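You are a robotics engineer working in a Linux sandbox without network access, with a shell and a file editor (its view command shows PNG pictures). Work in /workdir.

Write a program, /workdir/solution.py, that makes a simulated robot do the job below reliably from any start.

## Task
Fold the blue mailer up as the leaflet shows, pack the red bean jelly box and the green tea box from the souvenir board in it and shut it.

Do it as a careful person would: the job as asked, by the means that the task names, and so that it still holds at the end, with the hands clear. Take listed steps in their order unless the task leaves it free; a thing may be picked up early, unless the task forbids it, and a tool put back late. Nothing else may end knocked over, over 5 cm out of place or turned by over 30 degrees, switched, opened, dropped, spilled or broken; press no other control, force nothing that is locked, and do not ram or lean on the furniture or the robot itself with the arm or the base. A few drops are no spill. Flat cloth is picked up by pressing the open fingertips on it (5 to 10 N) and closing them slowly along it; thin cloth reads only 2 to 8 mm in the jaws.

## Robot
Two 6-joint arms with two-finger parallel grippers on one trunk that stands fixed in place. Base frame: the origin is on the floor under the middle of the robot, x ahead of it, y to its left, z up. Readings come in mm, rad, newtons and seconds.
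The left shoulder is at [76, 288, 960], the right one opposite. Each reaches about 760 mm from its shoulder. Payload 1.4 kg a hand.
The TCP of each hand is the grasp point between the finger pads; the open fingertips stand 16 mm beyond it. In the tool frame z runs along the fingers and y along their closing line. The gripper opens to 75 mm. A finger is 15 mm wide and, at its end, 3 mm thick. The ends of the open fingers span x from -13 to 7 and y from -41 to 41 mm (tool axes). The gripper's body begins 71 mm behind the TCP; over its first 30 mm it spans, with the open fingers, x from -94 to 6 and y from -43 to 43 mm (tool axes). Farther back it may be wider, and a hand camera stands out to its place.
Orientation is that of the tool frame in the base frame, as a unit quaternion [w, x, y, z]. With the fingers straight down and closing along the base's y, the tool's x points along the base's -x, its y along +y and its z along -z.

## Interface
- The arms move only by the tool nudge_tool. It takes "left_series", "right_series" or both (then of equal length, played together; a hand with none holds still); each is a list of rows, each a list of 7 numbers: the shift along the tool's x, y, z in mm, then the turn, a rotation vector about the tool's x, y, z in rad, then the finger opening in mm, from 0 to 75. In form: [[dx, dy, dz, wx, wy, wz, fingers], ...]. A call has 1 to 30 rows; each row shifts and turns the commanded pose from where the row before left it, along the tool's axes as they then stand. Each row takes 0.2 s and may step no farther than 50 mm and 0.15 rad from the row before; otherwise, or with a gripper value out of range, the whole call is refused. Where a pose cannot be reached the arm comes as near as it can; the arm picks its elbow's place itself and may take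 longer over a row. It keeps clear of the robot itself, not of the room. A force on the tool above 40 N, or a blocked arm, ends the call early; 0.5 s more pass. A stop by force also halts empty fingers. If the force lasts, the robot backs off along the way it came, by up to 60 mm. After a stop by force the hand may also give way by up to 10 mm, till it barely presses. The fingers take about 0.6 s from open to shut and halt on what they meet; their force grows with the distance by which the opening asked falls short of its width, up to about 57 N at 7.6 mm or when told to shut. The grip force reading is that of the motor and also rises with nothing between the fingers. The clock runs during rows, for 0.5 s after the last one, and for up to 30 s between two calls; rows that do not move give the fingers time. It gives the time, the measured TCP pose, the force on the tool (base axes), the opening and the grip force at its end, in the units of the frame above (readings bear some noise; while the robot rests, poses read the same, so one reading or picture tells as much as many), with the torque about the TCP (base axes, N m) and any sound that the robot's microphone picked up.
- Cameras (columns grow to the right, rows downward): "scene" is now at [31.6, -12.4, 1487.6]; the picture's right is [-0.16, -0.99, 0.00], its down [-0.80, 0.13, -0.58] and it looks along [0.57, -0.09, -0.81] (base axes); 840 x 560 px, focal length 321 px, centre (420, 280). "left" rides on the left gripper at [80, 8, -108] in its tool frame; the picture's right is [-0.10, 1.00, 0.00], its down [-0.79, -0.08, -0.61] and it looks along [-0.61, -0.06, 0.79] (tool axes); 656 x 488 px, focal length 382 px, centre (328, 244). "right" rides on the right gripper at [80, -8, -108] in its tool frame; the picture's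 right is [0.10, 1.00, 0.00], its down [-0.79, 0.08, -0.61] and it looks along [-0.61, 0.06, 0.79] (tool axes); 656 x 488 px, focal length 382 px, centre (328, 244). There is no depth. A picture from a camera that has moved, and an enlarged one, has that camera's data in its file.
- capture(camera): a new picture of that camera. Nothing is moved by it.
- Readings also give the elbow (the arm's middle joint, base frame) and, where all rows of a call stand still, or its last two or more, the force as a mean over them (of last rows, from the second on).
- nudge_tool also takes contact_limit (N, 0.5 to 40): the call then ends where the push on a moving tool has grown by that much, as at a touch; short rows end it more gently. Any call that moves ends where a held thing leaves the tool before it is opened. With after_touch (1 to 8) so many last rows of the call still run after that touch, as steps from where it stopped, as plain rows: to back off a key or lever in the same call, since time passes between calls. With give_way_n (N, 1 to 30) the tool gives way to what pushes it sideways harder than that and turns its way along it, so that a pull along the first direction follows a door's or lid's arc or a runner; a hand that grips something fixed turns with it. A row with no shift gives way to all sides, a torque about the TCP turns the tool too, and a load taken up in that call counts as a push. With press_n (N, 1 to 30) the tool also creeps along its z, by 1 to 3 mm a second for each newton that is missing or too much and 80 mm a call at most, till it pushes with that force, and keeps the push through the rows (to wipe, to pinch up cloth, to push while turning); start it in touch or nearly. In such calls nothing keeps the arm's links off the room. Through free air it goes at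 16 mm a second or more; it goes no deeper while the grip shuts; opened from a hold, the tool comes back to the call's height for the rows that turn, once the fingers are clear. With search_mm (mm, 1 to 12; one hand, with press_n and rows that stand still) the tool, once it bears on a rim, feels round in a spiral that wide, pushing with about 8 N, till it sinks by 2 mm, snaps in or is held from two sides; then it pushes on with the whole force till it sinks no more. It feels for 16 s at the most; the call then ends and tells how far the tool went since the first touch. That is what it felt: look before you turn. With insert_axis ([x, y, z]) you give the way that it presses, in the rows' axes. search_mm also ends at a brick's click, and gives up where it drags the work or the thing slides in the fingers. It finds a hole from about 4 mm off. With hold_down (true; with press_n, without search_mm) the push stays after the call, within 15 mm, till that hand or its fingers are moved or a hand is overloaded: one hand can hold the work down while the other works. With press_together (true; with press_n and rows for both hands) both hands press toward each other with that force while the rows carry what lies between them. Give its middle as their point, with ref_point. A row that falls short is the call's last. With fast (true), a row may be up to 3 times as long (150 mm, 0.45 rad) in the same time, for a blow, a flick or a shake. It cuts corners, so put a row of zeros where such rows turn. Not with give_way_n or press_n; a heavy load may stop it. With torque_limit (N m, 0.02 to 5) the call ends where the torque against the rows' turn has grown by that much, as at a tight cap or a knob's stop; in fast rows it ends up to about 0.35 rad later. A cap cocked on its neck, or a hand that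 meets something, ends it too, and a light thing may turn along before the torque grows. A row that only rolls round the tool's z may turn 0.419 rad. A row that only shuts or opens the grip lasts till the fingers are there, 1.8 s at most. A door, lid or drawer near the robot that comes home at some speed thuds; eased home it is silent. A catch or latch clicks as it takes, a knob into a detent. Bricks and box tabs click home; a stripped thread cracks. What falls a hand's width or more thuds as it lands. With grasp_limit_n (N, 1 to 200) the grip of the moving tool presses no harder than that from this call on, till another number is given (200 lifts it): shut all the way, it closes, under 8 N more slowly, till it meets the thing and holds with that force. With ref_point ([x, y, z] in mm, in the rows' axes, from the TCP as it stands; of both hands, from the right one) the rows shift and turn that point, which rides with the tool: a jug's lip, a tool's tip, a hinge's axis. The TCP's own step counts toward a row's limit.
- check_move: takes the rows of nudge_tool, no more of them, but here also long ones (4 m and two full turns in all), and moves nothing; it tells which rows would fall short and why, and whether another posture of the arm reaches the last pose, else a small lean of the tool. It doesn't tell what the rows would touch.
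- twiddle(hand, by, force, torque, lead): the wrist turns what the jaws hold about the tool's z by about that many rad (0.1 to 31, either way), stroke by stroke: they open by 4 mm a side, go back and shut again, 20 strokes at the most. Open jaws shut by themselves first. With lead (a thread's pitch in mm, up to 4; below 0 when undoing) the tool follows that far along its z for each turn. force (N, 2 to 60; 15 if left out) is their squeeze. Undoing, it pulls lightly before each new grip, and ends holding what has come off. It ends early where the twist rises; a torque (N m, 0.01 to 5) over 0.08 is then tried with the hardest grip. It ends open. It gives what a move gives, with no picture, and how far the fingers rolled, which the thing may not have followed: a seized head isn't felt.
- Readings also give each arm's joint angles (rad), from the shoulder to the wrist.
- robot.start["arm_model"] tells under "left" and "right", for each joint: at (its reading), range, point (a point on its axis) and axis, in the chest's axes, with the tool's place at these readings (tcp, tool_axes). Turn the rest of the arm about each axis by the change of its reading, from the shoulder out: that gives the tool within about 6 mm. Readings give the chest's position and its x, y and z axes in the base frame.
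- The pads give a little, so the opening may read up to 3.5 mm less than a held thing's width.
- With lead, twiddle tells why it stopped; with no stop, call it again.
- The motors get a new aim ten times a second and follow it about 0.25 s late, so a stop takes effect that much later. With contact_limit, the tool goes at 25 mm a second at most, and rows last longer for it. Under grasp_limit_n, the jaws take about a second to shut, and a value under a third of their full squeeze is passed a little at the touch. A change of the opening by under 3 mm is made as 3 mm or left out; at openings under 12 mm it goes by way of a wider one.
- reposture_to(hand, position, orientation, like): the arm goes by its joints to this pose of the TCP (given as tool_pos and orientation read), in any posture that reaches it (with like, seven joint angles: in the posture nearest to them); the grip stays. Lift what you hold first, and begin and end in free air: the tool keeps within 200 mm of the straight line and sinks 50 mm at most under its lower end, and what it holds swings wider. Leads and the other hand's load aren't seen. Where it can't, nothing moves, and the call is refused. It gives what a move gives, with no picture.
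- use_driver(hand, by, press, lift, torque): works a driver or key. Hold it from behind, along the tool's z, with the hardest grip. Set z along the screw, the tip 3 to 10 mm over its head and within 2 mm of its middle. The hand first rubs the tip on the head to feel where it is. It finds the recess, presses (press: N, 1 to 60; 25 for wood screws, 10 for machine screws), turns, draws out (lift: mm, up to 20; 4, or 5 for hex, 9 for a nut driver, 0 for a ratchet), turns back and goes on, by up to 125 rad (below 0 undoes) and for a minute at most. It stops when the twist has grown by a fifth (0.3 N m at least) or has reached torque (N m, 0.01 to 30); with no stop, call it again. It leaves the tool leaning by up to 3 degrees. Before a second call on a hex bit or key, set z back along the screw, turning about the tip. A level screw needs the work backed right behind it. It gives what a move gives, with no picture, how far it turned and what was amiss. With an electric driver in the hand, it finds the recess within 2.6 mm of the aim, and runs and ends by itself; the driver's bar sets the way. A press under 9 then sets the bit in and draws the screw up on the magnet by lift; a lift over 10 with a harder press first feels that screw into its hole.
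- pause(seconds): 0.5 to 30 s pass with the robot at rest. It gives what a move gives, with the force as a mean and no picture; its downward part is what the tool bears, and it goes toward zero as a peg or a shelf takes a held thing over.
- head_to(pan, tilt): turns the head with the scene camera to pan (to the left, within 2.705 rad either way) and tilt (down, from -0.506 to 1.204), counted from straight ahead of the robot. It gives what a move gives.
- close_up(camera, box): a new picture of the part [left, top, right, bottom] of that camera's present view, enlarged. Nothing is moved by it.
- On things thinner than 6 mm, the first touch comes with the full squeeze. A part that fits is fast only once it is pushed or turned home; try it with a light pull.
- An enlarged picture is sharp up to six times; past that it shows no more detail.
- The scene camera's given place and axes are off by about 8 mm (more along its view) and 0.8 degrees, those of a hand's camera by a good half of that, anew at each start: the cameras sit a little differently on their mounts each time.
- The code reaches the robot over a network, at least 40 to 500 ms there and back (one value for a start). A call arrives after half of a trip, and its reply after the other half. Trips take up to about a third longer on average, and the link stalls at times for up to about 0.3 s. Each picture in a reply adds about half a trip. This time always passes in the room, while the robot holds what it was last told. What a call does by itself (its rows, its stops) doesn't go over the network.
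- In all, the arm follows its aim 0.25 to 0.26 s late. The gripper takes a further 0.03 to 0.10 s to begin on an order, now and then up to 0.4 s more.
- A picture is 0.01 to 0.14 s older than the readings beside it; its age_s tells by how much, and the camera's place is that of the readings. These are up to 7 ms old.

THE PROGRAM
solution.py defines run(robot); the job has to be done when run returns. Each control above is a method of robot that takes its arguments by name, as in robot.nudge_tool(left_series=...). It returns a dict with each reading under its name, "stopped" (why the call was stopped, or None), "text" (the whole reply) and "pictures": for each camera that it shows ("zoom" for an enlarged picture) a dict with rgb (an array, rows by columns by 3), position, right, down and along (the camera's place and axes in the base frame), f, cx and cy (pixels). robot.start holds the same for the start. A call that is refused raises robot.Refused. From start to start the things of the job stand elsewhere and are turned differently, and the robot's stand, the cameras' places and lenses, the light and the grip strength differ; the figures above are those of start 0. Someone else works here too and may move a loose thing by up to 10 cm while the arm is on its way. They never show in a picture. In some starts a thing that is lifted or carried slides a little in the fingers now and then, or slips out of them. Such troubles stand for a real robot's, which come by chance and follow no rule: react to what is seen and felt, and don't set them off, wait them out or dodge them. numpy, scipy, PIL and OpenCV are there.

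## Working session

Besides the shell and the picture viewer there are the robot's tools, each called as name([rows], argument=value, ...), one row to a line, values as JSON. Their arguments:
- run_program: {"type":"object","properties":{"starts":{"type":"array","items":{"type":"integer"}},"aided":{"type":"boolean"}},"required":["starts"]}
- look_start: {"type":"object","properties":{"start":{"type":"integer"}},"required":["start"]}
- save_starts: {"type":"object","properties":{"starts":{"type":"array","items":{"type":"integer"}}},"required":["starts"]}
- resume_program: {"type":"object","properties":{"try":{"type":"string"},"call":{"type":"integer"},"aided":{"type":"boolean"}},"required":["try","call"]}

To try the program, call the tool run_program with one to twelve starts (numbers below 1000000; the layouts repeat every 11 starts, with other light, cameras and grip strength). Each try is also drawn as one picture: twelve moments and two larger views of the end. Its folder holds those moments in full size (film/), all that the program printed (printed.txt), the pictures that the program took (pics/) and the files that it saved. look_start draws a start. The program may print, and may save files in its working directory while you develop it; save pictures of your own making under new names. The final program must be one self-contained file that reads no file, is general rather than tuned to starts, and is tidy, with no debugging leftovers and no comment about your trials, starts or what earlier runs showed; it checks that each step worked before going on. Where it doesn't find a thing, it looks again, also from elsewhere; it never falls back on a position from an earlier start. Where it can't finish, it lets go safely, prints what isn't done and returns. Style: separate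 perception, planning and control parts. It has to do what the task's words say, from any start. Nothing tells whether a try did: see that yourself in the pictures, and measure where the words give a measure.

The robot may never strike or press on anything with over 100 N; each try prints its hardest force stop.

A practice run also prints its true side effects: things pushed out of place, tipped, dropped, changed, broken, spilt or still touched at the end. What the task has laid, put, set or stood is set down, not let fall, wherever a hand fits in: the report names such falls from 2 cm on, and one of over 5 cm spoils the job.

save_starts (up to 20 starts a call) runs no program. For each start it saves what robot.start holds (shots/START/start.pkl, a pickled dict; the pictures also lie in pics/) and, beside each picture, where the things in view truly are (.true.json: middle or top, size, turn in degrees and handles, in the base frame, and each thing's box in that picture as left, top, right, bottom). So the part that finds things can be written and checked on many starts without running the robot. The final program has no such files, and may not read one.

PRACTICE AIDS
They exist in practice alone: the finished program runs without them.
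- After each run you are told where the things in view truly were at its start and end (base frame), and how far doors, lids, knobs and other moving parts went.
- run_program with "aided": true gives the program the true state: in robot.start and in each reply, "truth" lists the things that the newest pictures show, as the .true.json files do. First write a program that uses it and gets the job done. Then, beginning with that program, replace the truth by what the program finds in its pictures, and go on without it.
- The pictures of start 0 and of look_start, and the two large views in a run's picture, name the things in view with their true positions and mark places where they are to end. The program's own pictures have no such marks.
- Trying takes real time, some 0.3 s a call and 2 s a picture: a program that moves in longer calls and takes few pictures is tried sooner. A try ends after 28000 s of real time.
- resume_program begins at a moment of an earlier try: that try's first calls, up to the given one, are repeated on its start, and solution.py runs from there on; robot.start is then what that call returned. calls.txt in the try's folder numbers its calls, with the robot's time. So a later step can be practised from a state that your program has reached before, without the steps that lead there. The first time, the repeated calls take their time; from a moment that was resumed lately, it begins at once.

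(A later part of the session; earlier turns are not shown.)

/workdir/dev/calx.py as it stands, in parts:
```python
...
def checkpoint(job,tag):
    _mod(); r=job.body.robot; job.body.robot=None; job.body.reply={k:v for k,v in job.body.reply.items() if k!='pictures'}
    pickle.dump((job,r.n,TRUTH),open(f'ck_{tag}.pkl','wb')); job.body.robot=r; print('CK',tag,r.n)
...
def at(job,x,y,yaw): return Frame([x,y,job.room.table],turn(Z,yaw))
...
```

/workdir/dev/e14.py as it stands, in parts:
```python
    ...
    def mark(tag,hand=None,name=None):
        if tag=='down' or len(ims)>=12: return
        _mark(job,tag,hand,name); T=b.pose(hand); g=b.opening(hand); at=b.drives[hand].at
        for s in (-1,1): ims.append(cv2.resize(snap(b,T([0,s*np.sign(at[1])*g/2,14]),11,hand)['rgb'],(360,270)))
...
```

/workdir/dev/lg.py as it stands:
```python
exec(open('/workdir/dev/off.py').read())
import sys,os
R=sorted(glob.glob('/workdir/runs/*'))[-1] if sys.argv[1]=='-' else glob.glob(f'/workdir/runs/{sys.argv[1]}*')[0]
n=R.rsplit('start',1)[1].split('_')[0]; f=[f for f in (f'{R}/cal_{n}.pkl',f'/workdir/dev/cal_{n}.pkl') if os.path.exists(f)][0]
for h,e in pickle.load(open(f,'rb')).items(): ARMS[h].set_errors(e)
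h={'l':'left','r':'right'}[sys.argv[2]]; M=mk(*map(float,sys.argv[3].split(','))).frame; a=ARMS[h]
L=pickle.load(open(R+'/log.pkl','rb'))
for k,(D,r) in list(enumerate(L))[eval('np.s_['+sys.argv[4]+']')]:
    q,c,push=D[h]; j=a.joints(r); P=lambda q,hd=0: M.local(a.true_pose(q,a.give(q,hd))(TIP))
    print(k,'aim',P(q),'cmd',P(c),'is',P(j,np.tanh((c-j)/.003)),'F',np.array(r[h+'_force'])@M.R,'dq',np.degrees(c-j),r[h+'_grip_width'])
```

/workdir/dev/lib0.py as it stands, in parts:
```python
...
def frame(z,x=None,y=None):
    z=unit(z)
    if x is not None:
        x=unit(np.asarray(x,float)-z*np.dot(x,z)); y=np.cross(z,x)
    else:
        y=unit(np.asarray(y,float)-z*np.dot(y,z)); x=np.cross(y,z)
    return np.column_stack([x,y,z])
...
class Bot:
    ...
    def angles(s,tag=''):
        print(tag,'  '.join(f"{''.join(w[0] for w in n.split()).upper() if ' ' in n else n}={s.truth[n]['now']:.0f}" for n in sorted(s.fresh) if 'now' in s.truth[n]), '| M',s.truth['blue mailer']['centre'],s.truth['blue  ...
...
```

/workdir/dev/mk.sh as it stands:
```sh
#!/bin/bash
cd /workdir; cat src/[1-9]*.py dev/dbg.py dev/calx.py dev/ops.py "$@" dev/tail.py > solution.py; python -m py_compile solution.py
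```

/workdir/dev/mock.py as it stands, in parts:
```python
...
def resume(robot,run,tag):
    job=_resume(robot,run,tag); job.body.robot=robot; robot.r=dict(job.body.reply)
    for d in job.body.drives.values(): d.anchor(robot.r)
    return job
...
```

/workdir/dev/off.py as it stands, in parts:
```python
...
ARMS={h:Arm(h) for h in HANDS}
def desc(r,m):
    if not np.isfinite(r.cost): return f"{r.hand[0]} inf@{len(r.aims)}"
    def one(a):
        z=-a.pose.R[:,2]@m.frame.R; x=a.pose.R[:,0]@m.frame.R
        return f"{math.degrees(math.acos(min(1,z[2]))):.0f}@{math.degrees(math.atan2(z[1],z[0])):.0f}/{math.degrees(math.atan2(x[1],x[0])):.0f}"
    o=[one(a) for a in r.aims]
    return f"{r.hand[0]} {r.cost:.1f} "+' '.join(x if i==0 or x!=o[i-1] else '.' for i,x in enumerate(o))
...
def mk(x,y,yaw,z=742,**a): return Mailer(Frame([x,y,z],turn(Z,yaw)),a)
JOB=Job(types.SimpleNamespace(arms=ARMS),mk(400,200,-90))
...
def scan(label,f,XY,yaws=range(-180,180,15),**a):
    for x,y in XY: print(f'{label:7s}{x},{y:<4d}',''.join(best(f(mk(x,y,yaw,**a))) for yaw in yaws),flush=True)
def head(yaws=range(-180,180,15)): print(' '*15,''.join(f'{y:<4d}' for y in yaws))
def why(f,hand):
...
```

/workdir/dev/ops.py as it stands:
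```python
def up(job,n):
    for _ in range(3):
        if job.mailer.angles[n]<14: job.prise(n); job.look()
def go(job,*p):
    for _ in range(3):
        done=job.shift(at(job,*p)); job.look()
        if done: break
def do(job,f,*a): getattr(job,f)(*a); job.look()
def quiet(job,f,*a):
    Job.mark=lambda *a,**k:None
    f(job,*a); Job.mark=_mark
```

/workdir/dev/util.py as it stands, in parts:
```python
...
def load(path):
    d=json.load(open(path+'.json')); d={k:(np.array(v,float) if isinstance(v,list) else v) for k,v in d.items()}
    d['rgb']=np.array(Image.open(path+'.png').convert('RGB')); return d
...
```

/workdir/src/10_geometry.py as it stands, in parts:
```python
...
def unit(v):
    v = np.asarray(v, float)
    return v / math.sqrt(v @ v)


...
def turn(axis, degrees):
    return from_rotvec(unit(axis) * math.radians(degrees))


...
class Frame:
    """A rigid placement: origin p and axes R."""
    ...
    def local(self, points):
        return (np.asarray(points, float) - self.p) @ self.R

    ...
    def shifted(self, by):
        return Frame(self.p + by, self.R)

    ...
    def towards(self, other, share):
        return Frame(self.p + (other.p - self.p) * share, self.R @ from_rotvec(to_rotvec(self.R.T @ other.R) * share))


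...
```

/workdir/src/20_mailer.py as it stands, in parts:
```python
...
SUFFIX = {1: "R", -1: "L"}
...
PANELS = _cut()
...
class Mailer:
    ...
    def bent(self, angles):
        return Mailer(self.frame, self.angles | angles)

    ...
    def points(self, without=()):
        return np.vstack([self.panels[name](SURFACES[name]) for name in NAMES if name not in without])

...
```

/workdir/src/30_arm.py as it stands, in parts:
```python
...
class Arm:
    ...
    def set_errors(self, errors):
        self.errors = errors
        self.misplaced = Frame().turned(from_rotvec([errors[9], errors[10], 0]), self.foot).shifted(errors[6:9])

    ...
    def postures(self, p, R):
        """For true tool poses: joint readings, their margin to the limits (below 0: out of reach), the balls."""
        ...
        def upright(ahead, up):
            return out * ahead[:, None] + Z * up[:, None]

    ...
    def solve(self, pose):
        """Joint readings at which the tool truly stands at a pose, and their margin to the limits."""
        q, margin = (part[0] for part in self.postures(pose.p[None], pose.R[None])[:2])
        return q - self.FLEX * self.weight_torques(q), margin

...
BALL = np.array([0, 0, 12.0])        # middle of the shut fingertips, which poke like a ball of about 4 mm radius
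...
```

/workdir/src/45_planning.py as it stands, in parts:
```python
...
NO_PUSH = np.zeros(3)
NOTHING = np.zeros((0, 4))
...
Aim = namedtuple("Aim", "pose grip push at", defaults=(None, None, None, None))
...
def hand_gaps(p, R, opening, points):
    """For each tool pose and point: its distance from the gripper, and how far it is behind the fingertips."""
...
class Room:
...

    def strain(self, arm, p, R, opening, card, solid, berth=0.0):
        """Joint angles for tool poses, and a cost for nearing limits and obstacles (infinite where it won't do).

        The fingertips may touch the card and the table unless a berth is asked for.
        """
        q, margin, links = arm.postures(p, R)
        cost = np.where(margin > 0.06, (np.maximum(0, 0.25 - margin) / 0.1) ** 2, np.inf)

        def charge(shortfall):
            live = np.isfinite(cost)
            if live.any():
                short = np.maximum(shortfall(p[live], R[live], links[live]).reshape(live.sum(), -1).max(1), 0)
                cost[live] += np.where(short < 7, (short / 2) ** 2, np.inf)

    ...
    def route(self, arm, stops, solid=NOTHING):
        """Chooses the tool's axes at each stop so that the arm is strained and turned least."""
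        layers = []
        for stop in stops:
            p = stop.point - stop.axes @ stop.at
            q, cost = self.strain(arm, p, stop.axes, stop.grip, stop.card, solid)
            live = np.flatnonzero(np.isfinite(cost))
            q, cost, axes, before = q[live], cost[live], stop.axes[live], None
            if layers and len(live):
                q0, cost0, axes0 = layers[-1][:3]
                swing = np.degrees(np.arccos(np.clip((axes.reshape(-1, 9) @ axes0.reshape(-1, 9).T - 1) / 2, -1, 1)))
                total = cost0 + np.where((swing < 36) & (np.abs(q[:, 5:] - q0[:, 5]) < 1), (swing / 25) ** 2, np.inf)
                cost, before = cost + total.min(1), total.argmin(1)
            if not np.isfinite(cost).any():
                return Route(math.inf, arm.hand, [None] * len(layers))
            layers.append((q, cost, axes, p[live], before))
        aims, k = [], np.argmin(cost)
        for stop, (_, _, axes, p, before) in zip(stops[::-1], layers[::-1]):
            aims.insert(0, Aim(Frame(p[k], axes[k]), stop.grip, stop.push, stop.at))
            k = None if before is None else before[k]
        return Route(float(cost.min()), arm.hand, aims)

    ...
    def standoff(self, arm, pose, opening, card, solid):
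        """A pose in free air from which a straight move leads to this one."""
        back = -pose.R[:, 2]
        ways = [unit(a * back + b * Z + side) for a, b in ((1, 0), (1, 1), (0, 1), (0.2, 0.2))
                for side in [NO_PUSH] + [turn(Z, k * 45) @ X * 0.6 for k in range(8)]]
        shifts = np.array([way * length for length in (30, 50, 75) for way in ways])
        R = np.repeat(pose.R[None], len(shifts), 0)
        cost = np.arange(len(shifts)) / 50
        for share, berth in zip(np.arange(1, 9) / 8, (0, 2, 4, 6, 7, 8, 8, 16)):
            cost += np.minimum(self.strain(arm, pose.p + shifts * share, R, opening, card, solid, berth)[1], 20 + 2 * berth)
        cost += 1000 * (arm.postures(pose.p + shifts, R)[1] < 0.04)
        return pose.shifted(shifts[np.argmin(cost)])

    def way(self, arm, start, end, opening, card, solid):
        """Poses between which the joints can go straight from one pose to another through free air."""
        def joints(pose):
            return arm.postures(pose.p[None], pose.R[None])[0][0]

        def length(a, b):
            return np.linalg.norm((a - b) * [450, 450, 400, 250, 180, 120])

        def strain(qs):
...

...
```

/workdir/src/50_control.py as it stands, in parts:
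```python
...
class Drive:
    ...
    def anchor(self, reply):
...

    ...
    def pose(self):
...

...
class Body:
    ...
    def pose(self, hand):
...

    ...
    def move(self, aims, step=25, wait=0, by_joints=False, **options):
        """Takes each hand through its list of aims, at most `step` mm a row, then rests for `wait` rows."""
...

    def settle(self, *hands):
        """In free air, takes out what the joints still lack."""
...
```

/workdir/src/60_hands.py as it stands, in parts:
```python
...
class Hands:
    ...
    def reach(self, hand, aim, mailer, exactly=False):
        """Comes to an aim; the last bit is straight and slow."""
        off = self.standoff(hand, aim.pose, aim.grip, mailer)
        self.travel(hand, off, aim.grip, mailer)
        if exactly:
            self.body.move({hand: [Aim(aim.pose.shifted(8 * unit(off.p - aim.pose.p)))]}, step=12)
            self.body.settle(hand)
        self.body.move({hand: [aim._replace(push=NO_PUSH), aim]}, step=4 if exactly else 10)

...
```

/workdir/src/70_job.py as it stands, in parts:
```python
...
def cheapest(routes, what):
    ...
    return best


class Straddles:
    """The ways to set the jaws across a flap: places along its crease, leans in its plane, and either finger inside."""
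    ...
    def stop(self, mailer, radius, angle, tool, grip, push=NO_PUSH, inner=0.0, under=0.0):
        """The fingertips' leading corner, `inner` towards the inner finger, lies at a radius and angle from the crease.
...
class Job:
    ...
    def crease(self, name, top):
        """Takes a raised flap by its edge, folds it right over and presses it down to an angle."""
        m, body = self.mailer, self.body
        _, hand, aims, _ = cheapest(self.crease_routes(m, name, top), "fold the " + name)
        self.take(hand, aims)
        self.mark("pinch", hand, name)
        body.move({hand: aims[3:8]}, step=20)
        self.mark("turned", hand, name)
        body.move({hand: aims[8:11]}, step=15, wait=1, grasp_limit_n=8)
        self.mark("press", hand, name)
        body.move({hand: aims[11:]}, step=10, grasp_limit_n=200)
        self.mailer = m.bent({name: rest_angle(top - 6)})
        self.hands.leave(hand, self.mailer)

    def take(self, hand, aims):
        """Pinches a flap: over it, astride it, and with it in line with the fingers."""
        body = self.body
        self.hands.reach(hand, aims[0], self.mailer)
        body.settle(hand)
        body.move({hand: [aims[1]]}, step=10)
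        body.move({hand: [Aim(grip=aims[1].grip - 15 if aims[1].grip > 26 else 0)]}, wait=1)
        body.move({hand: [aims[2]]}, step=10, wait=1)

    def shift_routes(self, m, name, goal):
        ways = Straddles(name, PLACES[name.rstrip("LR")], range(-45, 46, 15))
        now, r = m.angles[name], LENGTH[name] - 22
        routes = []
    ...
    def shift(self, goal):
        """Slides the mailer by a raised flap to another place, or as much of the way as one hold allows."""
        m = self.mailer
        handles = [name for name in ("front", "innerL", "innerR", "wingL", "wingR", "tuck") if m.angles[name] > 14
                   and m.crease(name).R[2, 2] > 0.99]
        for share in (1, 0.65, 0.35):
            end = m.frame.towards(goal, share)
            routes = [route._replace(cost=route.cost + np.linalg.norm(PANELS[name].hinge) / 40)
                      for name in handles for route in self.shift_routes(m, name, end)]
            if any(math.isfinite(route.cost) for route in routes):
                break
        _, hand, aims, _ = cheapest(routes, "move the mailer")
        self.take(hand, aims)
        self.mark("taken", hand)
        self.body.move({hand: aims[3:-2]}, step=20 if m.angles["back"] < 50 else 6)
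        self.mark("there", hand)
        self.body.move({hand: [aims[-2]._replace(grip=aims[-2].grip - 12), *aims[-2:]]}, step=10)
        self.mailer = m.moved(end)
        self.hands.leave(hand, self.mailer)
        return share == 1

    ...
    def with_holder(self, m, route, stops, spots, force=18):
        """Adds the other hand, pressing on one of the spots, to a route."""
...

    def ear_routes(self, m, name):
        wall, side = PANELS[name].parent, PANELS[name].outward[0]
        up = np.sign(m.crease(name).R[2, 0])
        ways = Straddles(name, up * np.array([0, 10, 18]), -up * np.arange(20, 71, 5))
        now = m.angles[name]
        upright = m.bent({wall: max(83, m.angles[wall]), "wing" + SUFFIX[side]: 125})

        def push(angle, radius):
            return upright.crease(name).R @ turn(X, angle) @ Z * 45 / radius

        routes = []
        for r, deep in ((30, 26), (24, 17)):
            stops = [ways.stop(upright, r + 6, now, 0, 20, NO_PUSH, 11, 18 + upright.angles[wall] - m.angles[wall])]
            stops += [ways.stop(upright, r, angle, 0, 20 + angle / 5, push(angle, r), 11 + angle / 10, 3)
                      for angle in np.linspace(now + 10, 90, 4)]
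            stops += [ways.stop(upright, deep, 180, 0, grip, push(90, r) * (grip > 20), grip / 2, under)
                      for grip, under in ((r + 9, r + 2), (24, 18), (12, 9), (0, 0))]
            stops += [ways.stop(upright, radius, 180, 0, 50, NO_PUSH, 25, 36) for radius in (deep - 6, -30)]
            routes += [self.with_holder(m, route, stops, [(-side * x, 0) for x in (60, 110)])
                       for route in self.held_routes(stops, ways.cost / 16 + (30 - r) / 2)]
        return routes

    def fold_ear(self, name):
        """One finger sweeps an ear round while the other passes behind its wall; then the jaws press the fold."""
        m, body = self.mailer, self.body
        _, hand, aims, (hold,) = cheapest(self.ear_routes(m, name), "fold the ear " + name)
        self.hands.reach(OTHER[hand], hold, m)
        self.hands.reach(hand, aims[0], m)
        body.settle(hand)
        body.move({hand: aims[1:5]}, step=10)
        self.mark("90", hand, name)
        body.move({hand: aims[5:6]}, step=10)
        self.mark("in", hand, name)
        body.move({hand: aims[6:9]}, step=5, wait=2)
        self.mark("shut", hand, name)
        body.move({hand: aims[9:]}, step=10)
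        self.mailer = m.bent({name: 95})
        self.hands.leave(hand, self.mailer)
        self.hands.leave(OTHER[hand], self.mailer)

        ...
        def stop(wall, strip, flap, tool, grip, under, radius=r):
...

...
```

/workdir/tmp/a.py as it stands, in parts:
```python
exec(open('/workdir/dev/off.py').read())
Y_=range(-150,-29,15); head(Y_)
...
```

resume_program(try="039_start10", call=245, aided=true)

```text
start 10: the program ran to its end; ended at 734 s after 71 calls; force stops 0; side effects: none; picture: runs/040_start10/film.png
truly, at the start (base frame, mm): blue mailer middle [426.0, 267.0, 747.0], turned -61.0 degrees; red bean jelly box middle [577.0, -98.0, 762.0], turned 8.0 degrees; blue mailer inside top [430.0, 269.0, 748.0], turned -61.0 degrees; green tea box middle [564.0, -5.0, 761.0], turned 8.0 degrees; blue mailer front wall middle [349.0, 224.0, 747.0], turned to 0.0 degrees (shut 90.0, open 0.0); blue mailer left front ear middle [294.0, 325.0, 747.0], turned to -0.0 degrees (shut 90.0, open 0.0); blue mailer left outer wall middle [365.0, 377.0, 747.0], turned to -0.0 degrees (shut 90.0, open 0.0); blue mailer right front ear middle [406.0, 124.0, 747.0], turned to -0.0 degrees (shut 90.0, open 0.0); blue mailer left wall top middle [347.0, 409.0, 747.0], turned to 0.0 degrees (shut 90.0, open 0.0); blue mailer left inner wall middle [330.0, 439.0, 747.0], turned to 0.0 degrees (shut 90.0, open 0.0); blue mailer right outer wall middle [488.0, 157.0, 747.0], turned to -0.0 degrees (shut 90.0, open 0.0); blue mailer back wall middle [504.0, 311.0, 747.0], turned to -0.0 degrees (shut 90.0, open 0.0); blue mailer left back ear middle [447.0, 411.0, 747.0], turned to 0.0 degrees (shut 90.0, open 0.0); blue mailer right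 wall top middle [505.0, 126.0, 747.0], turned to 0.0 degrees (shut 90.0, open 0.0); blue mailer right back ear middle [559.0, 210.0, 747.0], turned to 0.0 degrees (shut 90.0, open 0.0); blue mailer right inner wall middle [523.0, 95.0, 747.0], turned to 0.0 degrees (shut 90.0, open 0.0)
truly, at the end (base frame, mm): blue mailer middle [403.0, 194.0, 747.0], turned -88.0 degrees; red bean jelly box middle [577.0, -98.0, 762.0], turned 8.0 degrees; blue mailer inside top [407.0, 194.0, 748.0], turned -88.0 degrees; green tea box middle [564.0, -5.0, 761.0], turned 8.0 degrees; blue mailer left inner wall middle [398.0, 390.0, 756.0], turned to 16.4 degrees (shut 90.0, open 0.0); blue mailer left wall top middle [399.0, 356.0, 747.0], turned to 0.1 degrees (shut 90.0, open 0.0); blue mailer left front ear middle [358.0, 281.0, 784.0], turned to 94.2 degrees (shut 90.0, open 0.0); blue mailer left lid wing middle [465.0, 275.0, 868.0], turned to 96.2 degrees (shut 90.0, open 0.0); blue mailer left outer wall middle [400.0, 320.0, 747.0], turned to -0.0 degrees (shut 90.0, open 0.0); blue mailer left back ear middle [465.0, 311.0, 777.0], turned to 0.7 degrees (shut 90.0, open 0.0); blue mailer tuck flap middle [475.0, 196.0, 924.0], turned to 87.9 degrees (shut 90.0, open 0.0); blue mailer front wall middle [337.0, 192.0, 777.0], turned to 71.7 degrees (shut 90.0, open 0.0); blue mailer lid middle [491.0, 197.0, 863.0], turned to 3.8 degrees (shut 90.0, open 0.0); blue mailer back wall middle [469.0, 196.0, 778.0], turned to 73.3 degrees (shut 90.0, open 0.0); blue mailer right lid wing middle [470.0, 116.0, 868.0], turned to 95.4 degrees (shut 90.0, open 0.0); blue mailer right front ear middle [363.0, 105.0, 784.0], turned to 94.9 degrees (shut 90.0, open 0.0)
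truly, parts that move: blue mailer front wall turns from 90 (shut) to 0 (open) degrees: 0 at the start, 0 to 137.8 on the way, 71.7 at the end; blue mailer left front ear turns from 90 (shut) to 0 (open) degrees: -0 at the start, -3.3 to 172 on the way, 94.2 at the end; blue mailer left outer wall turns from 90 (shut) to 0 (open) degrees: -0 at the start, -0.1 to 0.2 on the way, -0 at the end; blue mailer right front ear turns from 90 (shut) to 0 (open) degrees: -0 at the start, -3.7 to 172 on the way, 94.9 at the end; blue mailer left wall top turns from 90 (shut) to 0 (open) degrees: 0 at the start, 0 to 0.4 on the way, 0.1 at the end; blue mailer left inner wall turns from 90 (shut) to 0 (open) degrees: 0 at the start, 0 to 16.8 on the way, 16.4 at the end; blue mailer right outer wall turns from 90 (shut) to 0 (open) degrees: -0 at the start, -0.1 to 2.2 on the way, -0 at the end; blue mailer back wall turns from 90 (shut) to 0 (open) degrees: -0 at the start, -0 to 82.7 on the way, 73.3 at the end
taken [[ 27.5 -68.1  41.6] g2/56] back=74 front=73 lid=6 tuck=88 wingL=95 wingR=95 x=420 y=229 yaw=2
there [[-89.  -60.9  42.3] g2/56] back=67 innerR=20 x=401 y=193 yaw=-88
LOOK  back=67 front=73 innerL=17 lid=6 tuck=88 wingL=95 wingR=95 x=401 y=193 yaw=-88
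CK c 262
90 [[-93.4  53.3  40.7] g38/0] back=74 bearL=2
in [[-64.1  51.6  42.1] g38/0] back=77
shut [[-63.4  62.8  43.1] g2/56] back=83 lid=3 wingL=97
LOOK  back=74 front=73 innerL=16 lid=4 tuck=88 wingL=96 wingR=95 x=401 y=194 yaw=-88
90 [[-100.6  -49.6   42.7] g38/0] bearL=1 fearL=82 front=77
in [[-71.5 -47.   43.4] g38/1] fearL=122 outerR=2 tilt=2
shut [[-71.1 -58.2  41.3] g5/14] fearL=172 front=81 x=403
LOOK  back=74 fearL=94 front=73 innerL=16 lid=4 tuck=88 wingL=96 wingR=95 x=403 y=194 yaw=-89
90 [[103.6 -58.1  36.7] g38/0] fearR=65 front=91 outerR=-0 tilt=0
in [[ 89.1 -52.3  32.8] g38/1] fearR=98 front=75
shut [[ 89.2 -59.3  31. ] g2/57] fearR=172 front=85
LOOK  back=73 fearL=94 fearR=95 front=72 innerL=16 lid=4 tuck=88 wingL=96 wingR=95 x=403 y=194 yaw=-88
EXC Trouble('no way was found to fold the ear bearR') [('run', 1371), ('do', 1364), ('fold_ear', 1217), ('cheapest', 971)]
```

```bash
cd /workdir && python dev/lg.py 040 l 401,193,-88 '14:27' | cut -c1-100; grep -n . runs/040_start10/calls.txt | sed -n '262,276p' | cut -d: -f2 | tr '\n' ';'
```

```text
14 aim [-295.1 -109.7  223.9] cmd [-295.6 -109.   223.1] is [-295.3 -107.5  223.6] F [ 2.  -1.3 -1.5
15 aim [-295.1 -109.7  223.9] cmd [-295.6 -109.   223.1] is [-295.3 -107.5  223.6] F [ 2.3 -1.  -0.8
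16 aim [-148.9   41.9   76.9] cmd [-145.9   43.4   75.6] is [-149.6   42.    76.7] F [ 3.4 -6.2  1.4
17 aim [-131.3  104.9   40.1] cmd [-127.6  105.4   38.3] is [-132.7  101.3   41.7] F [ 1.7 -6.6  1. 
18 aim [-131.3  104.9   40.1] cmd [-126.1  108.8   36.8] is [-130.8  103.6   41.4] F [ 1.3 -8.4  1.9
19 aim [-131.3  104.9   40.1] cmd [-126.2  108.9   36.3] is [-130.1  104.    41.5] F [ 1.2 -4.6  2.3
20 aim [-98.2  50.7  46.8] cmd [-89.9  54.8  49.7] is [-94.3  52.5  44.2] F [-3.7  4.7  0. ] dq [-0.
21 aim [-69.1  48.5  47.1] cmd [-60.8  51.8  50.6] is [-64.9  51.1  45.6] F [-3.2  4.4 -1.9] dq [-0.
22 aim [-69.2  60.9  45.6] cmd [-64.4  64.7  43. ] is [-64.4  62.2  46.6] F [ 1.3 -1.9  1. ] dq [-0.
23 aim [-125.1   49.5   46.9] cmd [-126.8   51.6   41.7] is [-123.3   52.5   45.5] F [ 0.5  0.5 -1.5
24 aim [-144.4   35.8   65.5] cmd [-145.2   35.9   66.5] is [-142.7   38.1   61.9] F [-1.6  3.6 -1.6
25 aim [-144.4   35.8   65.5] cmd [-145.2   35.9   66.5] is [-142.7   38.1   61.9] F [-1.9  3.7 -3.2
26 aim [-295.1 -109.7  223.9] cmd [-297.4 -112.6  224.7] is [-295.7 -107.9  225. ] F [-1.9  3.4  0.9
262 611.4 s capture;263 617.6 s nudge_tool;264 620.2 s nudge_tool;265 624.1 s nudge_tool;266 626.9 s nudge_tool;267 628.1 s nudge_tool;268 629.3 s nudge_tool;269 632.3 s nudge_tool;270 632.7 s capture;271 634.5 s nudge_tool;272 634.9 s capture;273 637.3 s nudge_tool;274 637.7 s capture;275 640.3 s nudge_tool;276 642.2 s nudge_tool;
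```

```bash
cd /workdir && cat > tmp/t.py <<'E'
exec(open('/workdir/dev/off.py').read())
for h,e in pickle.load(open('/workdir/dev/cal_10.pkl','rb')).items(): ARMS[h].set_errors(e)
JOB.room.table=745.5
m=mk(401,193,-88,745.5,back=67,front=73,innerL=17,lid=6,tuck=88,wingL=95,wingR=95)
r=cheapest(JOB.ear_routes(m,'bearL'),''); print(desc(r,m)); a=ARMS[r.hand]; P=r.aims[0].pose; print(np.degrees(a.solve(P)[0]),a.solve(P)[1])
for d in (-P.R[:,2],Z,m.frame.R@[-1,0,0],m.frame.R@[0,1,0],m.frame.R@unit([-18,-63,37])):
    p=P.p+np.outer([0,10,20,30,50,75],d); R=np.repeat(P.R[None],6,0)
    print(d@m.frame.R,a.postures(p,R)[1]*10,JOB.room.strain(a,p,R,20,m.points(),NOTHING,8)[1],hand_gaps(p,R,20,m.points())[0].min(1))
h=r.hold[0]; print(m.frame.local(h.pose(BALL)),h.pose.R[:,2]@m.frame.R,h.push)
E
python tmp/t.py
```

```text
l 2.8 45@173/7 . . . . . . . . . .
[ 23.8  75.9  47.3  81.4 -39.7 -66. ] 0.11463331716505865
[-0.7  0.1  0.7] [ 1.1  0.6  0.1 -0.5 -2.  -3.5] [1.8 3.4 inf inf inf inf] [14.9 16.5 18.  22.4 38.3 56.8]
[0. 0. 1.] [ 1.1  1.   0.8  0.6  0.1 -0.5] [1.8 2.4 3.  inf inf inf] [14.9 14.4 13.6 15.4 25.9 42.5]
[-1. -0.  0.] [ 1.1  0.7  0.2 -0.4 -2.5 -2.9] [1.8 3.3 inf inf inf inf] [14.9 18.2 20.7 24.5 39.7 41.5]
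[0. 1. 0.] [ 1.1  0.5 -0.4 -1.8 -4.1 -7.9] [1.8 inf inf inf inf inf] [14.9 24.8 35.2 45.2 65.4 82.5]
[-0.2 -0.8  0.5] [1.1 1.4 1.6 1.7 2.  2.1] [1.8 1.2 inf 2.8 0.9 0.2] [14.9  8.2 -1.   5.   6.5 27.9]
[110.   0.   7.] [-0.2  0.  -1. ] [ -0.  -0. -18.]
```

```bash
cd /workdir && cat > tmp/t.py <<'E'
exec(open('/workdir/dev/off.py').read())
for p in ((400,150,-90),(400,190,-85),(400,150,-105)):
    m=mk(*p,back=73,front=73,innerL=17,innerR=17,lid=0,tuck=93,wingL=95,wingR=95)
    print(p); why(lambda:JOB.ear_routes(m,'bearR'),'right')
    for r in JOB.ear_routes(m,'bearR'):
        if r.hold: h=r.hold[0]; print(desc(r,m),m.frame.local(h.pose(BALL)),h.pose.R[:,2]@m.frame.R,h.push)
E
python tmp/t.py
```

```text
(400, 150, -90)
  along -18.0 lean 35.0 flip 1.0: 5:c9 6:c9 7:c12 8:c99
  along -18.0 lean 35.0 flip 1.0: 7:c5 8:c8
r 16.0 55@5/-10 . . . . . . . . . . [-110.    0.    7.] [ 0.1 -0.1 -1. ] [ -0.  -0. -18.]
(400, 190, -85)
  along -18.0 lean 35.0 flip 1.0: 5:c9 6:c9 7:c12 8:c99
  along -18.0 lean 35.0 flip 1.0: 7:c5 8:c8
r 16.0 55@5/-10 . . . . . . . . . . [-110.   -0.    7.] [ 0.  0. -1.] [ -0.  -0. -18.]
(400, 150, -105)
  along -18.0 lean 35.0 flip 1.0: 5:c9 6:c9 7:c12 8:c99
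  along -18.0 lean 35.0 flip 1.0: 7:c5 8:c8
r 16.0 55@5/-10 . . . . . . . . . . [-110.    0.    7.] [ 0.  0. -1.] [ -0.  -0. -18.]
```

```bash
cd /workdir && python - <<'E'
s=open('src/70_job.py').read()
s=s.replace('''            stops = [ways.stop(upright, r + 6, now, 0, 20, NO_PUSH, 11, 18 + upright.angles[wall] - m.angles[wall])]
''','''            stops = [ways.stop(upright, radius, now, 0, 20, NO_PUSH, 11, 13 + 0.8 * (upright.angles[wall] - m.angles[wall]))
                     for radius in (66, r + 4)]
''')
s=s.replace('''        body.settle(hand)
        body.move({hand: aims[1:5]}, step=10)
        self.mark("90", hand, name)
        body.move({hand: aims[5:6]}, step=10)
        self.mark("in", hand, name)
        body.move({hand: aims[6:9]}, step=5, wait=2)
        self.mark("shut", hand, name)
        body.move({hand: aims[9:]}, step=10)''','''        body.settle(hand)
        body.move({hand: aims[1:6]}, step=10)
        self.mark("90", hand, name)
        body.move({hand: aims[6:7]}, step=10)
        self.mark("in", hand, name)
        body.move({hand: aims[7:10]}, step=5, wait=2)
        self.mark("shut", hand, name)
        body.move({hand: aims[10:]}, step=10)''')
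s=s.replace("step=20 if m.angles[\"back\"] < 50 else 6)","step=20)")
open('src/70_job.py','w').write(s)
s=open('src/45_planning.py').read()
a=s.index("        back = -pose.R[:, 2]\n"); b=s.index("    def way(self")
s=s[:a]+'''        back = -pose.R[:, 2]
        ways = [unit(a * back + b * Z + side) for a, b in ((1, 0), (1, 1), (0, 1), (0.2, 0.2))
                for side in [NO_PUSH] + [turn(Z, k * 45) @ X * 0.6 for k in range(8)]]
        shifts = np.array([way * length for length in (30, 50, 75, 12) for way in ways] + [NO_PUSH])
        R = np.repeat(pose.R[None], len(shifts), 0)
        cost = np.arange(len(shifts)) / 50
        for share, berth in zip(np.arange(1, 9) / 8, (0, 2, 4, 6, 7, 8, 8, 16)):
            cost += np.minimum(self.strain(arm, pose.p + shifts * share, R, opening, card, solid, berth, 50)[1], 1000)
        return pose.shifted(shifts[np.argmin(cost)])

'''+s[b:]
s=s.replace("card, solid, berth=0.0):","card, solid, berth=0.0, leeway=7):").replace("np.where(short < 7,","np.where(short < leeway,")
open('src/45_planning.py','w').write(s)
s=open('src/60_hands.py').read()
s=s.replace("Aim(aim.pose.shifted(8 * unit(off.p - aim.pose.p)))","Aim(aim.pose.towards(off, 0.25))"); open('src/60_hands.py','w').write(s)
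E
cat > dev/e18.py <<'E'
def run(robot):
    job=resume(robot,'039','g')
    quiet(job,go,400,150,-92); quiet(job,do,'fold_wall','back'); checkpoint(job,'c')
    for n in ('bearL','bearR'): do(job,'fold_ear',n)
    for n in ('fearL','fearR'): quiet(job,do,'fold_ear',n)
    checkpoint(job,'d'); do(job,'roll_side',-1)
E
python dev/mock.py dev/e18.py 10; dev/mk.sh dev/e18.py
```

```text
start 10 [move the mailer: l6] [fold the back wall: l0] [fold the ear bearL: l3] [fold the ear bearR: r38] [fold the ear fearL: l1] [fold the ear fearR: r0] [roll a side wall: l10] ok 109 calls 245s cpu 7
```

resume_program(try="039_start10", call=245, aided=true)

```text
start 10: the program ran to its end; ended at 686 s after 50 calls; force stops 0; side effects: none; picture: runs/041_start10/film.png
truly, at the start (base frame, mm): blue mailer middle [426.0, 267.0, 747.0], turned -61.0 degrees; red bean jelly box middle [577.0, -98.0, 762.0], turned 8.0 degrees; blue mailer inside top [430.0, 269.0, 748.0], turned -61.0 degrees; green tea box middle [564.0, -5.0, 761.0], turned 8.0 degrees; blue mailer front wall middle [349.0, 224.0, 747.0], turned to 0.0 degrees (shut 90.0, open 0.0); blue mailer left front ear middle [294.0, 325.0, 747.0], turned to -0.0 degrees (shut 90.0, open 0.0); blue mailer left outer wall middle [365.0, 377.0, 747.0], turned to -0.0 degrees (shut 90.0, open 0.0); blue mailer right front ear middle [406.0, 124.0, 747.0], turned to -0.0 degrees (shut 90.0, open 0.0); blue mailer left wall top middle [347.0, 409.0, 747.0], turned to 0.0 degrees (shut 90.0, open 0.0); blue mailer left inner wall middle [330.0, 439.0, 747.0], turned to 0.0 degrees (shut 90.0, open 0.0); blue mailer right outer wall middle [488.0, 157.0, 747.0], turned to -0.0 degrees (shut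 90.0, open 0.0); blue mailer back wall middle [504.0, 311.0, 747.0], turned to -0.0 degrees (shut 90.0, open 0.0); blue mailer left back ear middle [447.0, 411.0, 747.0], turned to 0.0 degrees (shut 90.0, open 0.0); blue mailer right wall top middle [505.0, 126.0, 747.0], turned to 0.0 degrees (shut 90.0, open 0.0); blue mailer right back ear middle [559.0, 210.0, 747.0], turned to 0.0 degrees (shut 90.0, open 0.0); blue mailer right inner wall middle [523.0, 95.0, 747.0], turned to 0.0 degrees (shut 90.0, open 0.0)
truly, at the end (base frame, mm): blue mailer middle [377.0, 152.0, 747.0], turned -84.0 degrees; red bean jelly box middle [579.0, -118.0, 762.0], turned 18.0 degrees; blue mailer inside top [381.0, 152.0, 748.0], turned -84.0 degrees; green tea box middle [550.0, -29.0, 761.0], turned 18.0 degrees; blue mailer left inner wall middle [357.0, 346.0, 756.0], turned to 16.8 degrees (shut 90.0, open 0.0); blue mailer left wall top middle [361.0, 313.0, 747.0], turned to 0.4 degrees (shut 90.0, open 0.0); blue mailer left lid wing middle [424.0, 237.0, 868.0], turned to 95.3 degrees (shut 90.0, open 0.0); blue mailer left front ear middle [292.0, 259.0, 773.0], turned to -1.0 degrees (shut 90.0, open 0.0); blue mailer left outer wall middle [364.0, 277.0, 747.0], turned to 0.0 degrees (shut 90.0, open 0.0); blue mailer left back ear middle [423.0, 271.0, 779.0], turned to 12.8 degrees (shut 90.0, open 0.0); blue mailer tuck flap middle [435.0, 158.0, 922.0], turned to 91.6 degrees (shut 90.0, open 0.0); blue mailer lid middle [456.0, 160.0, 865.0], turned to 4.2 degrees (shut 90.0, open 0.0); blue mailer front wall middle [304.0, 144.0, 774.0], turned to 57.2 degrees (shut 90.0, open 0.0); blue mailer back wall middle [440.0, 158.0, 779.0], turned to 77.3 degrees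 (shut 90.0, open 0.0)
truly, parts that move: blue mailer front wall turns from 90 (shut) to 0 (open) degrees: 0 at the start, 0 to 76.4 on the way, 57.2 at the end; blue mailer left front ear turns from 90 (shut) to 0 (open) degrees: -0 at the start, -1 to -0 on the way, -1 at the end; blue mailer left outer wall turns from 90 (shut) to 0 (open) degrees: -0 at the start, -2.9 to 0.3 on the way, 0 at the end; blue mailer right front ear turns from 90 (shut) to 0 (open) degrees: -0 at the start, -1.2 to -0 on the way, -1.2 at the end; blue mailer left wall top turns from 90 (shut) to 0 (open) degrees: 0 at the start, 0 to 0.4 on the way, 0.4 at the end; blue mailer left inner wall turns from 90 (shut) to 0 (open) degrees: 0 at the start, 0 to 16.8 on the way, 16.8 at the end; blue mailer right outer wall turns from 90 (shut) to 0 (open) degrees: -0 at the start, -0.1 to 2.2 on the way, -0 at the end; blue mailer back wall turns from 90 (shut) to 0 (open) degrees: -0 at the start, -0 to 139 on the way, 77.3 at the end
LOOK  back=66 front=73 innerL=17 lid=5 tuck=88 wingL=95 x=393 y=152 yaw=-91
LOOK  back=77 front=57 innerL=17 lid=5 tuck=88 wingL=95 x=393 y=152 yaw=-91
CK c 277
90 [[-109.    61.8   42.8] g38/0] back=99 bearL=30 innerR=20 outerL=-3 wingR=95
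in [[-77.4  65.6  45.6] g37/0] back=100 bearL=13 lid=2 outerL=-0 x=389 y=150
shut [[-68.   62.1  42.6] g0/40] back=85 lid=4
LOOK  back=77 bearL=13 front=57 innerL=17 lid=4 tuck=92 wingL=95 x=377 y=152 yaw=-84
EXC Trouble('no way was found to fold the ear bearR') [('run', 1371), ('do', 1364), ('fold_ear', 1217), ('cheapest', 970)]
```

```bash
cd /workdir && python - <<'E'
s=open('src/70_job.py').read()
a=s.index('    def ear_routes'); b=s.index('    def fold_ear')
s=s[:a]+'''    def ear_routes(self, m, name):
        wall, side = PANELS[name].parent, PANELS[name].outward[0]
        up = np.sign(m.crease(name).R[2, 0])
        now = m.angles[name]
        upright = m.bent({wall: max(85, m.angles[wall]), "wing" + SUFFIX[side]: 140})
        behind = 12 + 0.6 * (upright.angles[wall] - m.angles[wall])

        def stop(height, radius, angle, grip, under, towards=None):
            push = NO_PUSH if towards is None else upright.crease(name).R @ turn(X, towards) @ Z * 3.2
            ways = Straddles(name, [up * height], -up * np.arange(20, 71, 3))
            return ways.stop(upright, radius, angle, 0, grip, push, grip / 2 + 1, under)

        routes = []
        for high, deep in ((0, 26), (10, 24), (17, 18), (17, 12)):
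            stops = [stop(-2, radius, now, 20, behind) for radius in (66, 42)]
            stops += [stop(height, radius, now + (90 - now) * share, 20 + 18 * share, 3, now + (90 - now) * share)
                      for height, radius, share in ((-5, 40, 0.1), (-5, 39, 0.4), (-3, 35, 0.7), (high / 3, 29, 1))]
            stops += [stop(high, deep, 180, grip, under, 90) for grip, under in ((35, 25), (24, 17), (12, 9), (0, 0))]
            stops += [stop(high, radius, 180, 50, 36) for radius in (deep - 6, -30)]
            routes += [self.with_holder(m, route._replace(cost=route.cost + (26 - deep) / 2), stops, [(-side * x, 0) for x in (60, 110)])
                       for route in (self.room.route(arm, stops) for arm in self.body.arms.values())]
        return routes

'''+s[b:]
open('src/70_job.py','w').write(s)
s=open('src/45_planning.py').read()
s=s.replace("            p = stop.point - stop.axes @ stop.at\n","            p = stop.point - (stop.axes @ stop.at[..., None])[..., 0]\n")
open('src/45_planning.py','w').write(s)
E
cat > tmp/t.py <<'E'
exec(open('/workdir/dev/off.py').read())
Y_=range(-135,-44,15); head(Y_); XY=((400,150),(400,250),(450,250))
for n in ('bearL','bearR','fearL','fearR'): scan(n,lambda m:JOB.ear_routes(m,n),XY,Y_,front=73,back=74,lid=4,innerL=18,innerR=18,**W)
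E
time python tmp/t.py
```

```text
                -135-120-105-90 -75 -60 -45 Traceback (most recent call last):
  File "/workdir/tmp/t.py", line 3, in <module>
    for n in ('bearL','bearR','fearL','fearR'): scan(n,lambda m:JOB.ear_routes(m,n),XY,Y_,front=73,back=74,lid=4,innerL=18,innerR=18,**W)
                                                ~~~~^^^^^^^^^^^^^^^^^^^^^^^^^^^^^^^^^^^^^^^^^^^^^^^^^^^^^^^^^^^^^^^^^^^^^^^^^^^^^^^^^^^^^
  File "<string>", line 19, in scan
  File "<string>", line 19, in <genexpr>
  File "/workdir/tmp/t.py", line 3, in <lambda>
    for n in ('bearL','bearR','fearL','fearR'): scan(n,lambda m:JOB.ear_routes(m,n),XY,Y_,front=73,back=74,lid=4,innerL=18,innerR=18,**W)
                                                                ~~~~~~~~~~~~~~^^^^^
  File "/workdir/src/70_job.py", line 247, in ear_routes
    routes += [self.with_holder(m, route._replace(cost=route.cost + (26 - deep) / 2), stops, [(-side * x, 0) for x in (60, 110)])
               ~~~~~~~~~~~~~~~~^^^^^^^^^^^^^^^^^^^^^^^^^^^^^^^^^^^^^^^^^^^^^^^^^^^^^^^^^^^^^^^^^^^^^^^^^^^^^^^^^^^^^^^^^^^^^^^^^^
  File "/workdir/src/70_job.py", line 222, in with_holder
    solid = arm_solid(self.body.arms[route.hand], route.aims)
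  File "/workdir/src/45_planning.py", line 54, in arm_solid
    for pose in [aim.pose] + ([arm.led_pose(aim.pose, aim.push, aim.at)] if np.any(aim.push) else []):
                               ~~~~~~~~~~~~^^^^^^^^^^^^^^^^^^^^^^^^^^^^
  File "/workdir/src/30_arm.py", line 125, in led_pose
    return self.true_pose(q + self.push_torques(q, force, at) / self.STIFFNESS)
                              ~~~~~~~~~~~~~~~~~^^^^^^^^^^^^^^
  File "/workdir/src/30_arm.py", line 104, in push_torques
    return np.cross(axes, tool(at) - points) @ force / 1000
                          ~~~~~~~~~^~~~~~~~
ValueError: operands could not be broadcast together with shapes (34,3) (6,3) 

real	0m1.945s
user	0m1.463s
sys	0m0.396s
```

```bash
cd /workdir && python - <<'E'
s=open('src/45_planning.py').read()
s=s.replace("layers.append((q, cost, axes, p[live], before))","layers.append((q, cost, axes, p[live], np.broadcast_to(stop.at, p.shape)[live], before))")
s=s.replace("(_, _, axes, p, before) in zip","(_, _, axes, p, at, before) in zip").replace("Aim(Frame(p[k], axes[k]), stop.grip, stop.push, stop.at))","Aim(Frame(p[k], axes[k]), stop.grip, stop.push, at[k]))")
open('src/45_planning.py','w').write(s)
E
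time python tmp/t.py
```

```text
                -135-120-105-90 -75 -60 -45 
bearL  400,150   .   .   .  l1  l1  l6  l9  
bearL  400,250   .   .   .  l2  l1  l1  l1  
bearL  450,250   .   .   .   .  l1  l1   .  
bearR  400,150  r9  r9  r9  r9   .   .   .  
bearR  400,250  r9  r9  r9  r9   .   .   .  
bearR  450,250  r9  r9  r9   .   .   .   .  
fearL  400,150  l1  l0  l0  l0  l0   .   .  
fearL  400,250   .  l1  l0  l0  l0   .   .  
fearL  450,250   .  l4  l0  l0  l0  l0   .  
fearR  400,150   .   .  r1  r1  r1  r1  r1  
fearR  400,250   .   .  r1  r1  r1  r1   .  
fearR  450,250   .  r1  r1  r1  r1   .   .  
real	0m28.784s
user	0m28.234s
sys	0m0.324s
```

```bash
cd /workdir && sed -i 's/wall: max(85, m.angles\[wall\])/wall: max(89, m.angles[wall])/' src/70_job.py && cat > dev/e18.py <<'E'
def run(robot):
    job=resume(robot,'037','a'); job.body.drives['right'].anchor(job.body.reply)
    do(job,'lift_lid'); quiet(job,go,395,280,-85); quiet(job,go,395,170,-90); quiet(job,do,'fold_wall','back'); quiet(job,do,'fold_wall','front'); checkpoint(job,'c')
    for n in ('bearL','bearR'): do(job,'fold_ear',n); checkpoint(job,n)
    for n in ('fearL','fearR'): quiet(job,do,'fold_ear',n)
    checkpoint(job,'d'); do(job,'roll_side',-1)
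E
python dev/mock.py dev/e18.py 10; dev/mk.sh dev/e18.py
```

```text
start 10 [lift the lid: l13] [move the mailer: l7] [move the mailer: r7] [fold the back wall: l2] [fold the front wall: l-0] [fold the ear bearL: l1] [fold the ear bearR: r9] [fold the ear fearL: l1] [fold the ear fearR: r1] [roll a side wall: l10] ok 156 calls 356s cpu 12
```

resume_program(try="037_start10", call=177, aided=true)

```text
start 10: the program ran to its end; ended at 820 s after 179 calls; force stops 1, the hardest at 44 N; side effects: parcel right side is still touched; parcel left side is still touched; parcel left inner is still touched; picture: runs/042_start10/film.png
truly, at the start (base frame, mm): blue mailer middle [426.0, 267.0, 747.0], turned -61.0 degrees; red bean jelly box middle [577.0, -98.0, 762.0], turned 8.0 degrees; blue mailer inside top [430.0, 269.0, 748.0], turned -61.0 degrees; green tea box middle [564.0, -5.0, 761.0], turned 8.0 degrees; blue mailer front wall middle [349.0, 224.0, 747.0], turned to 0.0 degrees (shut 90.0, open 0.0); blue mailer left front ear middle [294.0, 325.0, 747.0], turned to -0.0 degrees (shut 90.0, open 0.0); blue mailer left outer wall middle [365.0, 377.0, 747.0], turned to -0.0 degrees (shut 90.0, open 0.0); blue mailer right front ear middle [406.0, 124.0, 747.0], turned to -0.0 degrees (shut 90.0, open 0.0); blue mailer left wall top middle [347.0, 409.0, 747.0], turned to 0.0 degrees (shut 90.0, open 0.0); blue mailer left inner wall middle [330.0, 439.0, 747.0], turned to 0.0 degrees (shut 90.0, open 0.0); blue mailer right outer wall middle [488.0, 157.0, 747.0], turned to -0.0 degrees (shut 90.0, open 0.0); blue mailer back wall middle [504.0, 311.0, 747.0], turned to -0.0 degrees (shut 90.0, open 0.0); blue mailer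 left back ear middle [447.0, 411.0, 747.0], turned to 0.0 degrees (shut 90.0, open 0.0); blue mailer right wall top middle [505.0, 126.0, 747.0], turned to 0.0 degrees (shut 90.0, open 0.0); blue mailer right back ear middle [559.0, 210.0, 747.0], turned to 0.0 degrees (shut 90.0, open 0.0); blue mailer right inner wall middle [523.0, 95.0, 747.0], turned to 0.0 degrees (shut 90.0, open 0.0)
truly, at the end (base frame, mm): blue mailer middle [400.0, 176.0, 747.0], turned -87.0 degrees; red bean jelly box middle [577.0, -98.0, 762.0], turned 8.0 degrees; blue mailer inside top [404.0, 176.0, 748.0], turned -87.0 degrees; green tea box middle [564.0, -5.0, 761.0], turned 8.0 degrees; blue mailer left wall top middle [397.0, 245.0, 811.0], turned to 16.9 degrees (shut 90.0, open 0.0); blue mailer right outer wall middle [407.0, 50.0, 747.0], turned to 0.1 degrees (shut 90.0, open 0.0); blue mailer left inner wall middle [399.0, 213.0, 804.0], turned to 71.7 degrees (shut 90.0, open 0.0); blue mailer left outer wall middle [396.0, 258.0, 778.0], turned to 109.7 degrees (shut 90.0, open 0.0); blue mailer right wall top middle [409.0, 14.0, 747.0], turned to 0.4 degrees (shut 90.0, open 0.0); blue mailer right front ear middle [346.0, 66.0, 783.0], turned to 48.4 degrees (shut 90.0, open 0.0); blue mailer right back ear middle [463.0, 77.0, 785.0], turned to 61.8 degrees (shut 90.0, open 0.0); blue mailer left back ear middle [458.0, 250.0, 782.0], turned to 137.2 degrees (shut 90.0, open 0.0); blue mailer left front ear middle [337.0, 245.0, 783.0], turned to 132.8 degrees (shut 90.0, open 0.0); blue mailer right inner wall middle [410.0, -19.0, 758.0], turned to 18.6 degrees (shut 90.0, open 0.0); blue mailer back wall middle [476.0, 179.0, 773.0], turned to 53.5 degrees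 (shut 90.0, open 0.0); blue mailer front wall middle [325.0, 172.0, 773.0], turned to 54.1 degrees (shut 90.0, open 0.0)
truly, parts that move: blue mailer front wall turns from 90 (shut) to 0 (open) degrees: 0 at the start, 0 to 136.9 on the way, 54.1 at the end; blue mailer left front ear turns from 90 (shut) to 0 (open) degrees: -0 at the start, -2.7 to 151 on the way, 132.8 at the end; blue mailer left outer wall turns from 90 (shut) to 0 (open) degrees: -0 at the start, -0.1 to 111.1 on the way, 109.7 at the end; blue mailer right front ear turns from 90 (shut) to 0 (open) degrees: -0 at the start, -1.8 to 89.5 on the way, 48.4 at the end; blue mailer left wall top turns from 90 (shut) to 0 (open) degrees: 0 at the start, -0.2 to 36.4 on the way, 16.9 at the end; blue mailer left inner wall turns from 90 (shut) to 0 (open) degrees: 0 at the start, 0 to 71.7 on the way, 71.7 at the end; blue mailer right outer wall turns from 90 (shut) to 0 (open) degrees: -0 at the start, -0 to 18.6 on the way, 0.1 at the end; blue mailer back wall turns from 90 (shut) to 0 (open) degrees: -0 at the start, -0 to 139.4 on the way, 53.5 at the end
pinch [[ 77.9 184.7  32.9] g2/56] front=33 innerL=17 tuck=94 wingL=95 wingR=96 x=419 y=229 yaw=3
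half [[ 79.5 146.1  95.7] g2/56] back=30 lid=5
turned [[ 80.2  51.6 131.5] g2/56] back=77 lid=3
LOOK  back=33 front=33 innerL=17 tuck=94 wingL=95 wingR=96 x=419 y=229 yaw=3
LOOK  back=32 front=43 innerL=17 tuck=94 wingL=95 wingR=95 x=391 y=276 yaw=-86
LOOK  back=31 front=43 innerL=17 wingL=95 x=403 y=175 yaw=-88
LOOK  back=72 front=43 innerL=17 tuck=94 wingL=95 wingR=95 x=402 y=175 yaw=-88
LOOK  back=72 front=71 innerL=17 tuck=94 wingL=95 wingR=95 x=402 y=175 yaw=-88
CK c 262
90 [[-94.2  50.6  30.9] g38/0] bearL=92 innerR=19
in [[-68.7  56.6  39.8] g35/1] back=74 bearL=134 lid=1 outerR=2 tilt=2
shut [[-66.3  57.1  38.2] g6/10] back=86 bearL=172
LOOK  back=72 bearL=94 front=71 innerL=16 tuck=94 wingL=95 wingR=95 x=402 y=175 yaw=-88
CK bearL 280
90 [[94.6 39.4 27.5] g38/0] bearR=89 outerL=2 outerR=-0
in [[92.6 42.2 29.4] g35/0] back=71 bearR=91
shut [[83.5 53.5 40.1] g0/39] back=56 bearR=116 outerL=-0 tilt=0
LOOK  back=52 bearL=94 front=70 innerL=16 tuck=94 wingL=95 x=402 y=175 yaw=-88
CK bearR 298
LOOK  back=52 bearL=94 fearL=79 front=55 innerL=16 tuck=94 wingL=95 x=400 y=174 yaw=-87
LOOK  back=53 bearL=94 fearL=79 front=68 innerL=16 tuck=94 wingL=95 x=400 y=176 yaw=-87
CK d 329
1 [[-217.4    3.1    3.3] g0/39] bearR=62 fearR=49
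2 [[-211.6    2.8   30.2] g0/39] innerL=20 outerL=4 outerR=2 tilt=2 topL=2
3 [[-195.9    3.4   67.9] g0/39] innerL=28 outerL=8 outerR=5 tilt=5 topL=6
4 [[-169.4    6.6   98.2] g0/39] innerL=27 outerL=10 outerR=14 tilt=14 y=173
5 [[-136.8   10.2  117.8] g0/39] innerL=29 outerL=27 outerR=19 tilt=19 topL=8 y=171
6 [[-92.4  10.1 124.1] g0/39] fearL=82 innerL=21 outerL=73 outerR=14 tilt=14 topL=4 y=173
7 [[-79.1   8.1  98. ] g40/0] bearL=107 fearL=120 front=65 innerL=31 outerL=100 outerR=4 tilt=4 topL=9 y=176
8 [[-79.    7.8  76.2] g66/0] bearL=127 fearL=138 front=61 innerL=44 outerL=107 outerR=-0 tilt=0 topL=22
9 [[-73.3   9.7  62.9] g63/0] back=55 bearL=132 fearL=141 innerL=45 outerL=110 topL=36
10 [[-64.2   9.7  58.7] g44/0] bearL=135
11 [[-60.8   8.6  55.1] g30/26] bearL=132 fearL=139 front=54 innerL=71 topL=17
EXC Trouble('a move ended early: stopped in row 1 (left hand): the force on the tool passed its limit at 44 N (the readings are from after the stop); the commanded pose is now the measured one') [('run', 1373), ('do', 1364), ('roll_side', 1260), ('move', 850), ('_play', 844)]
```

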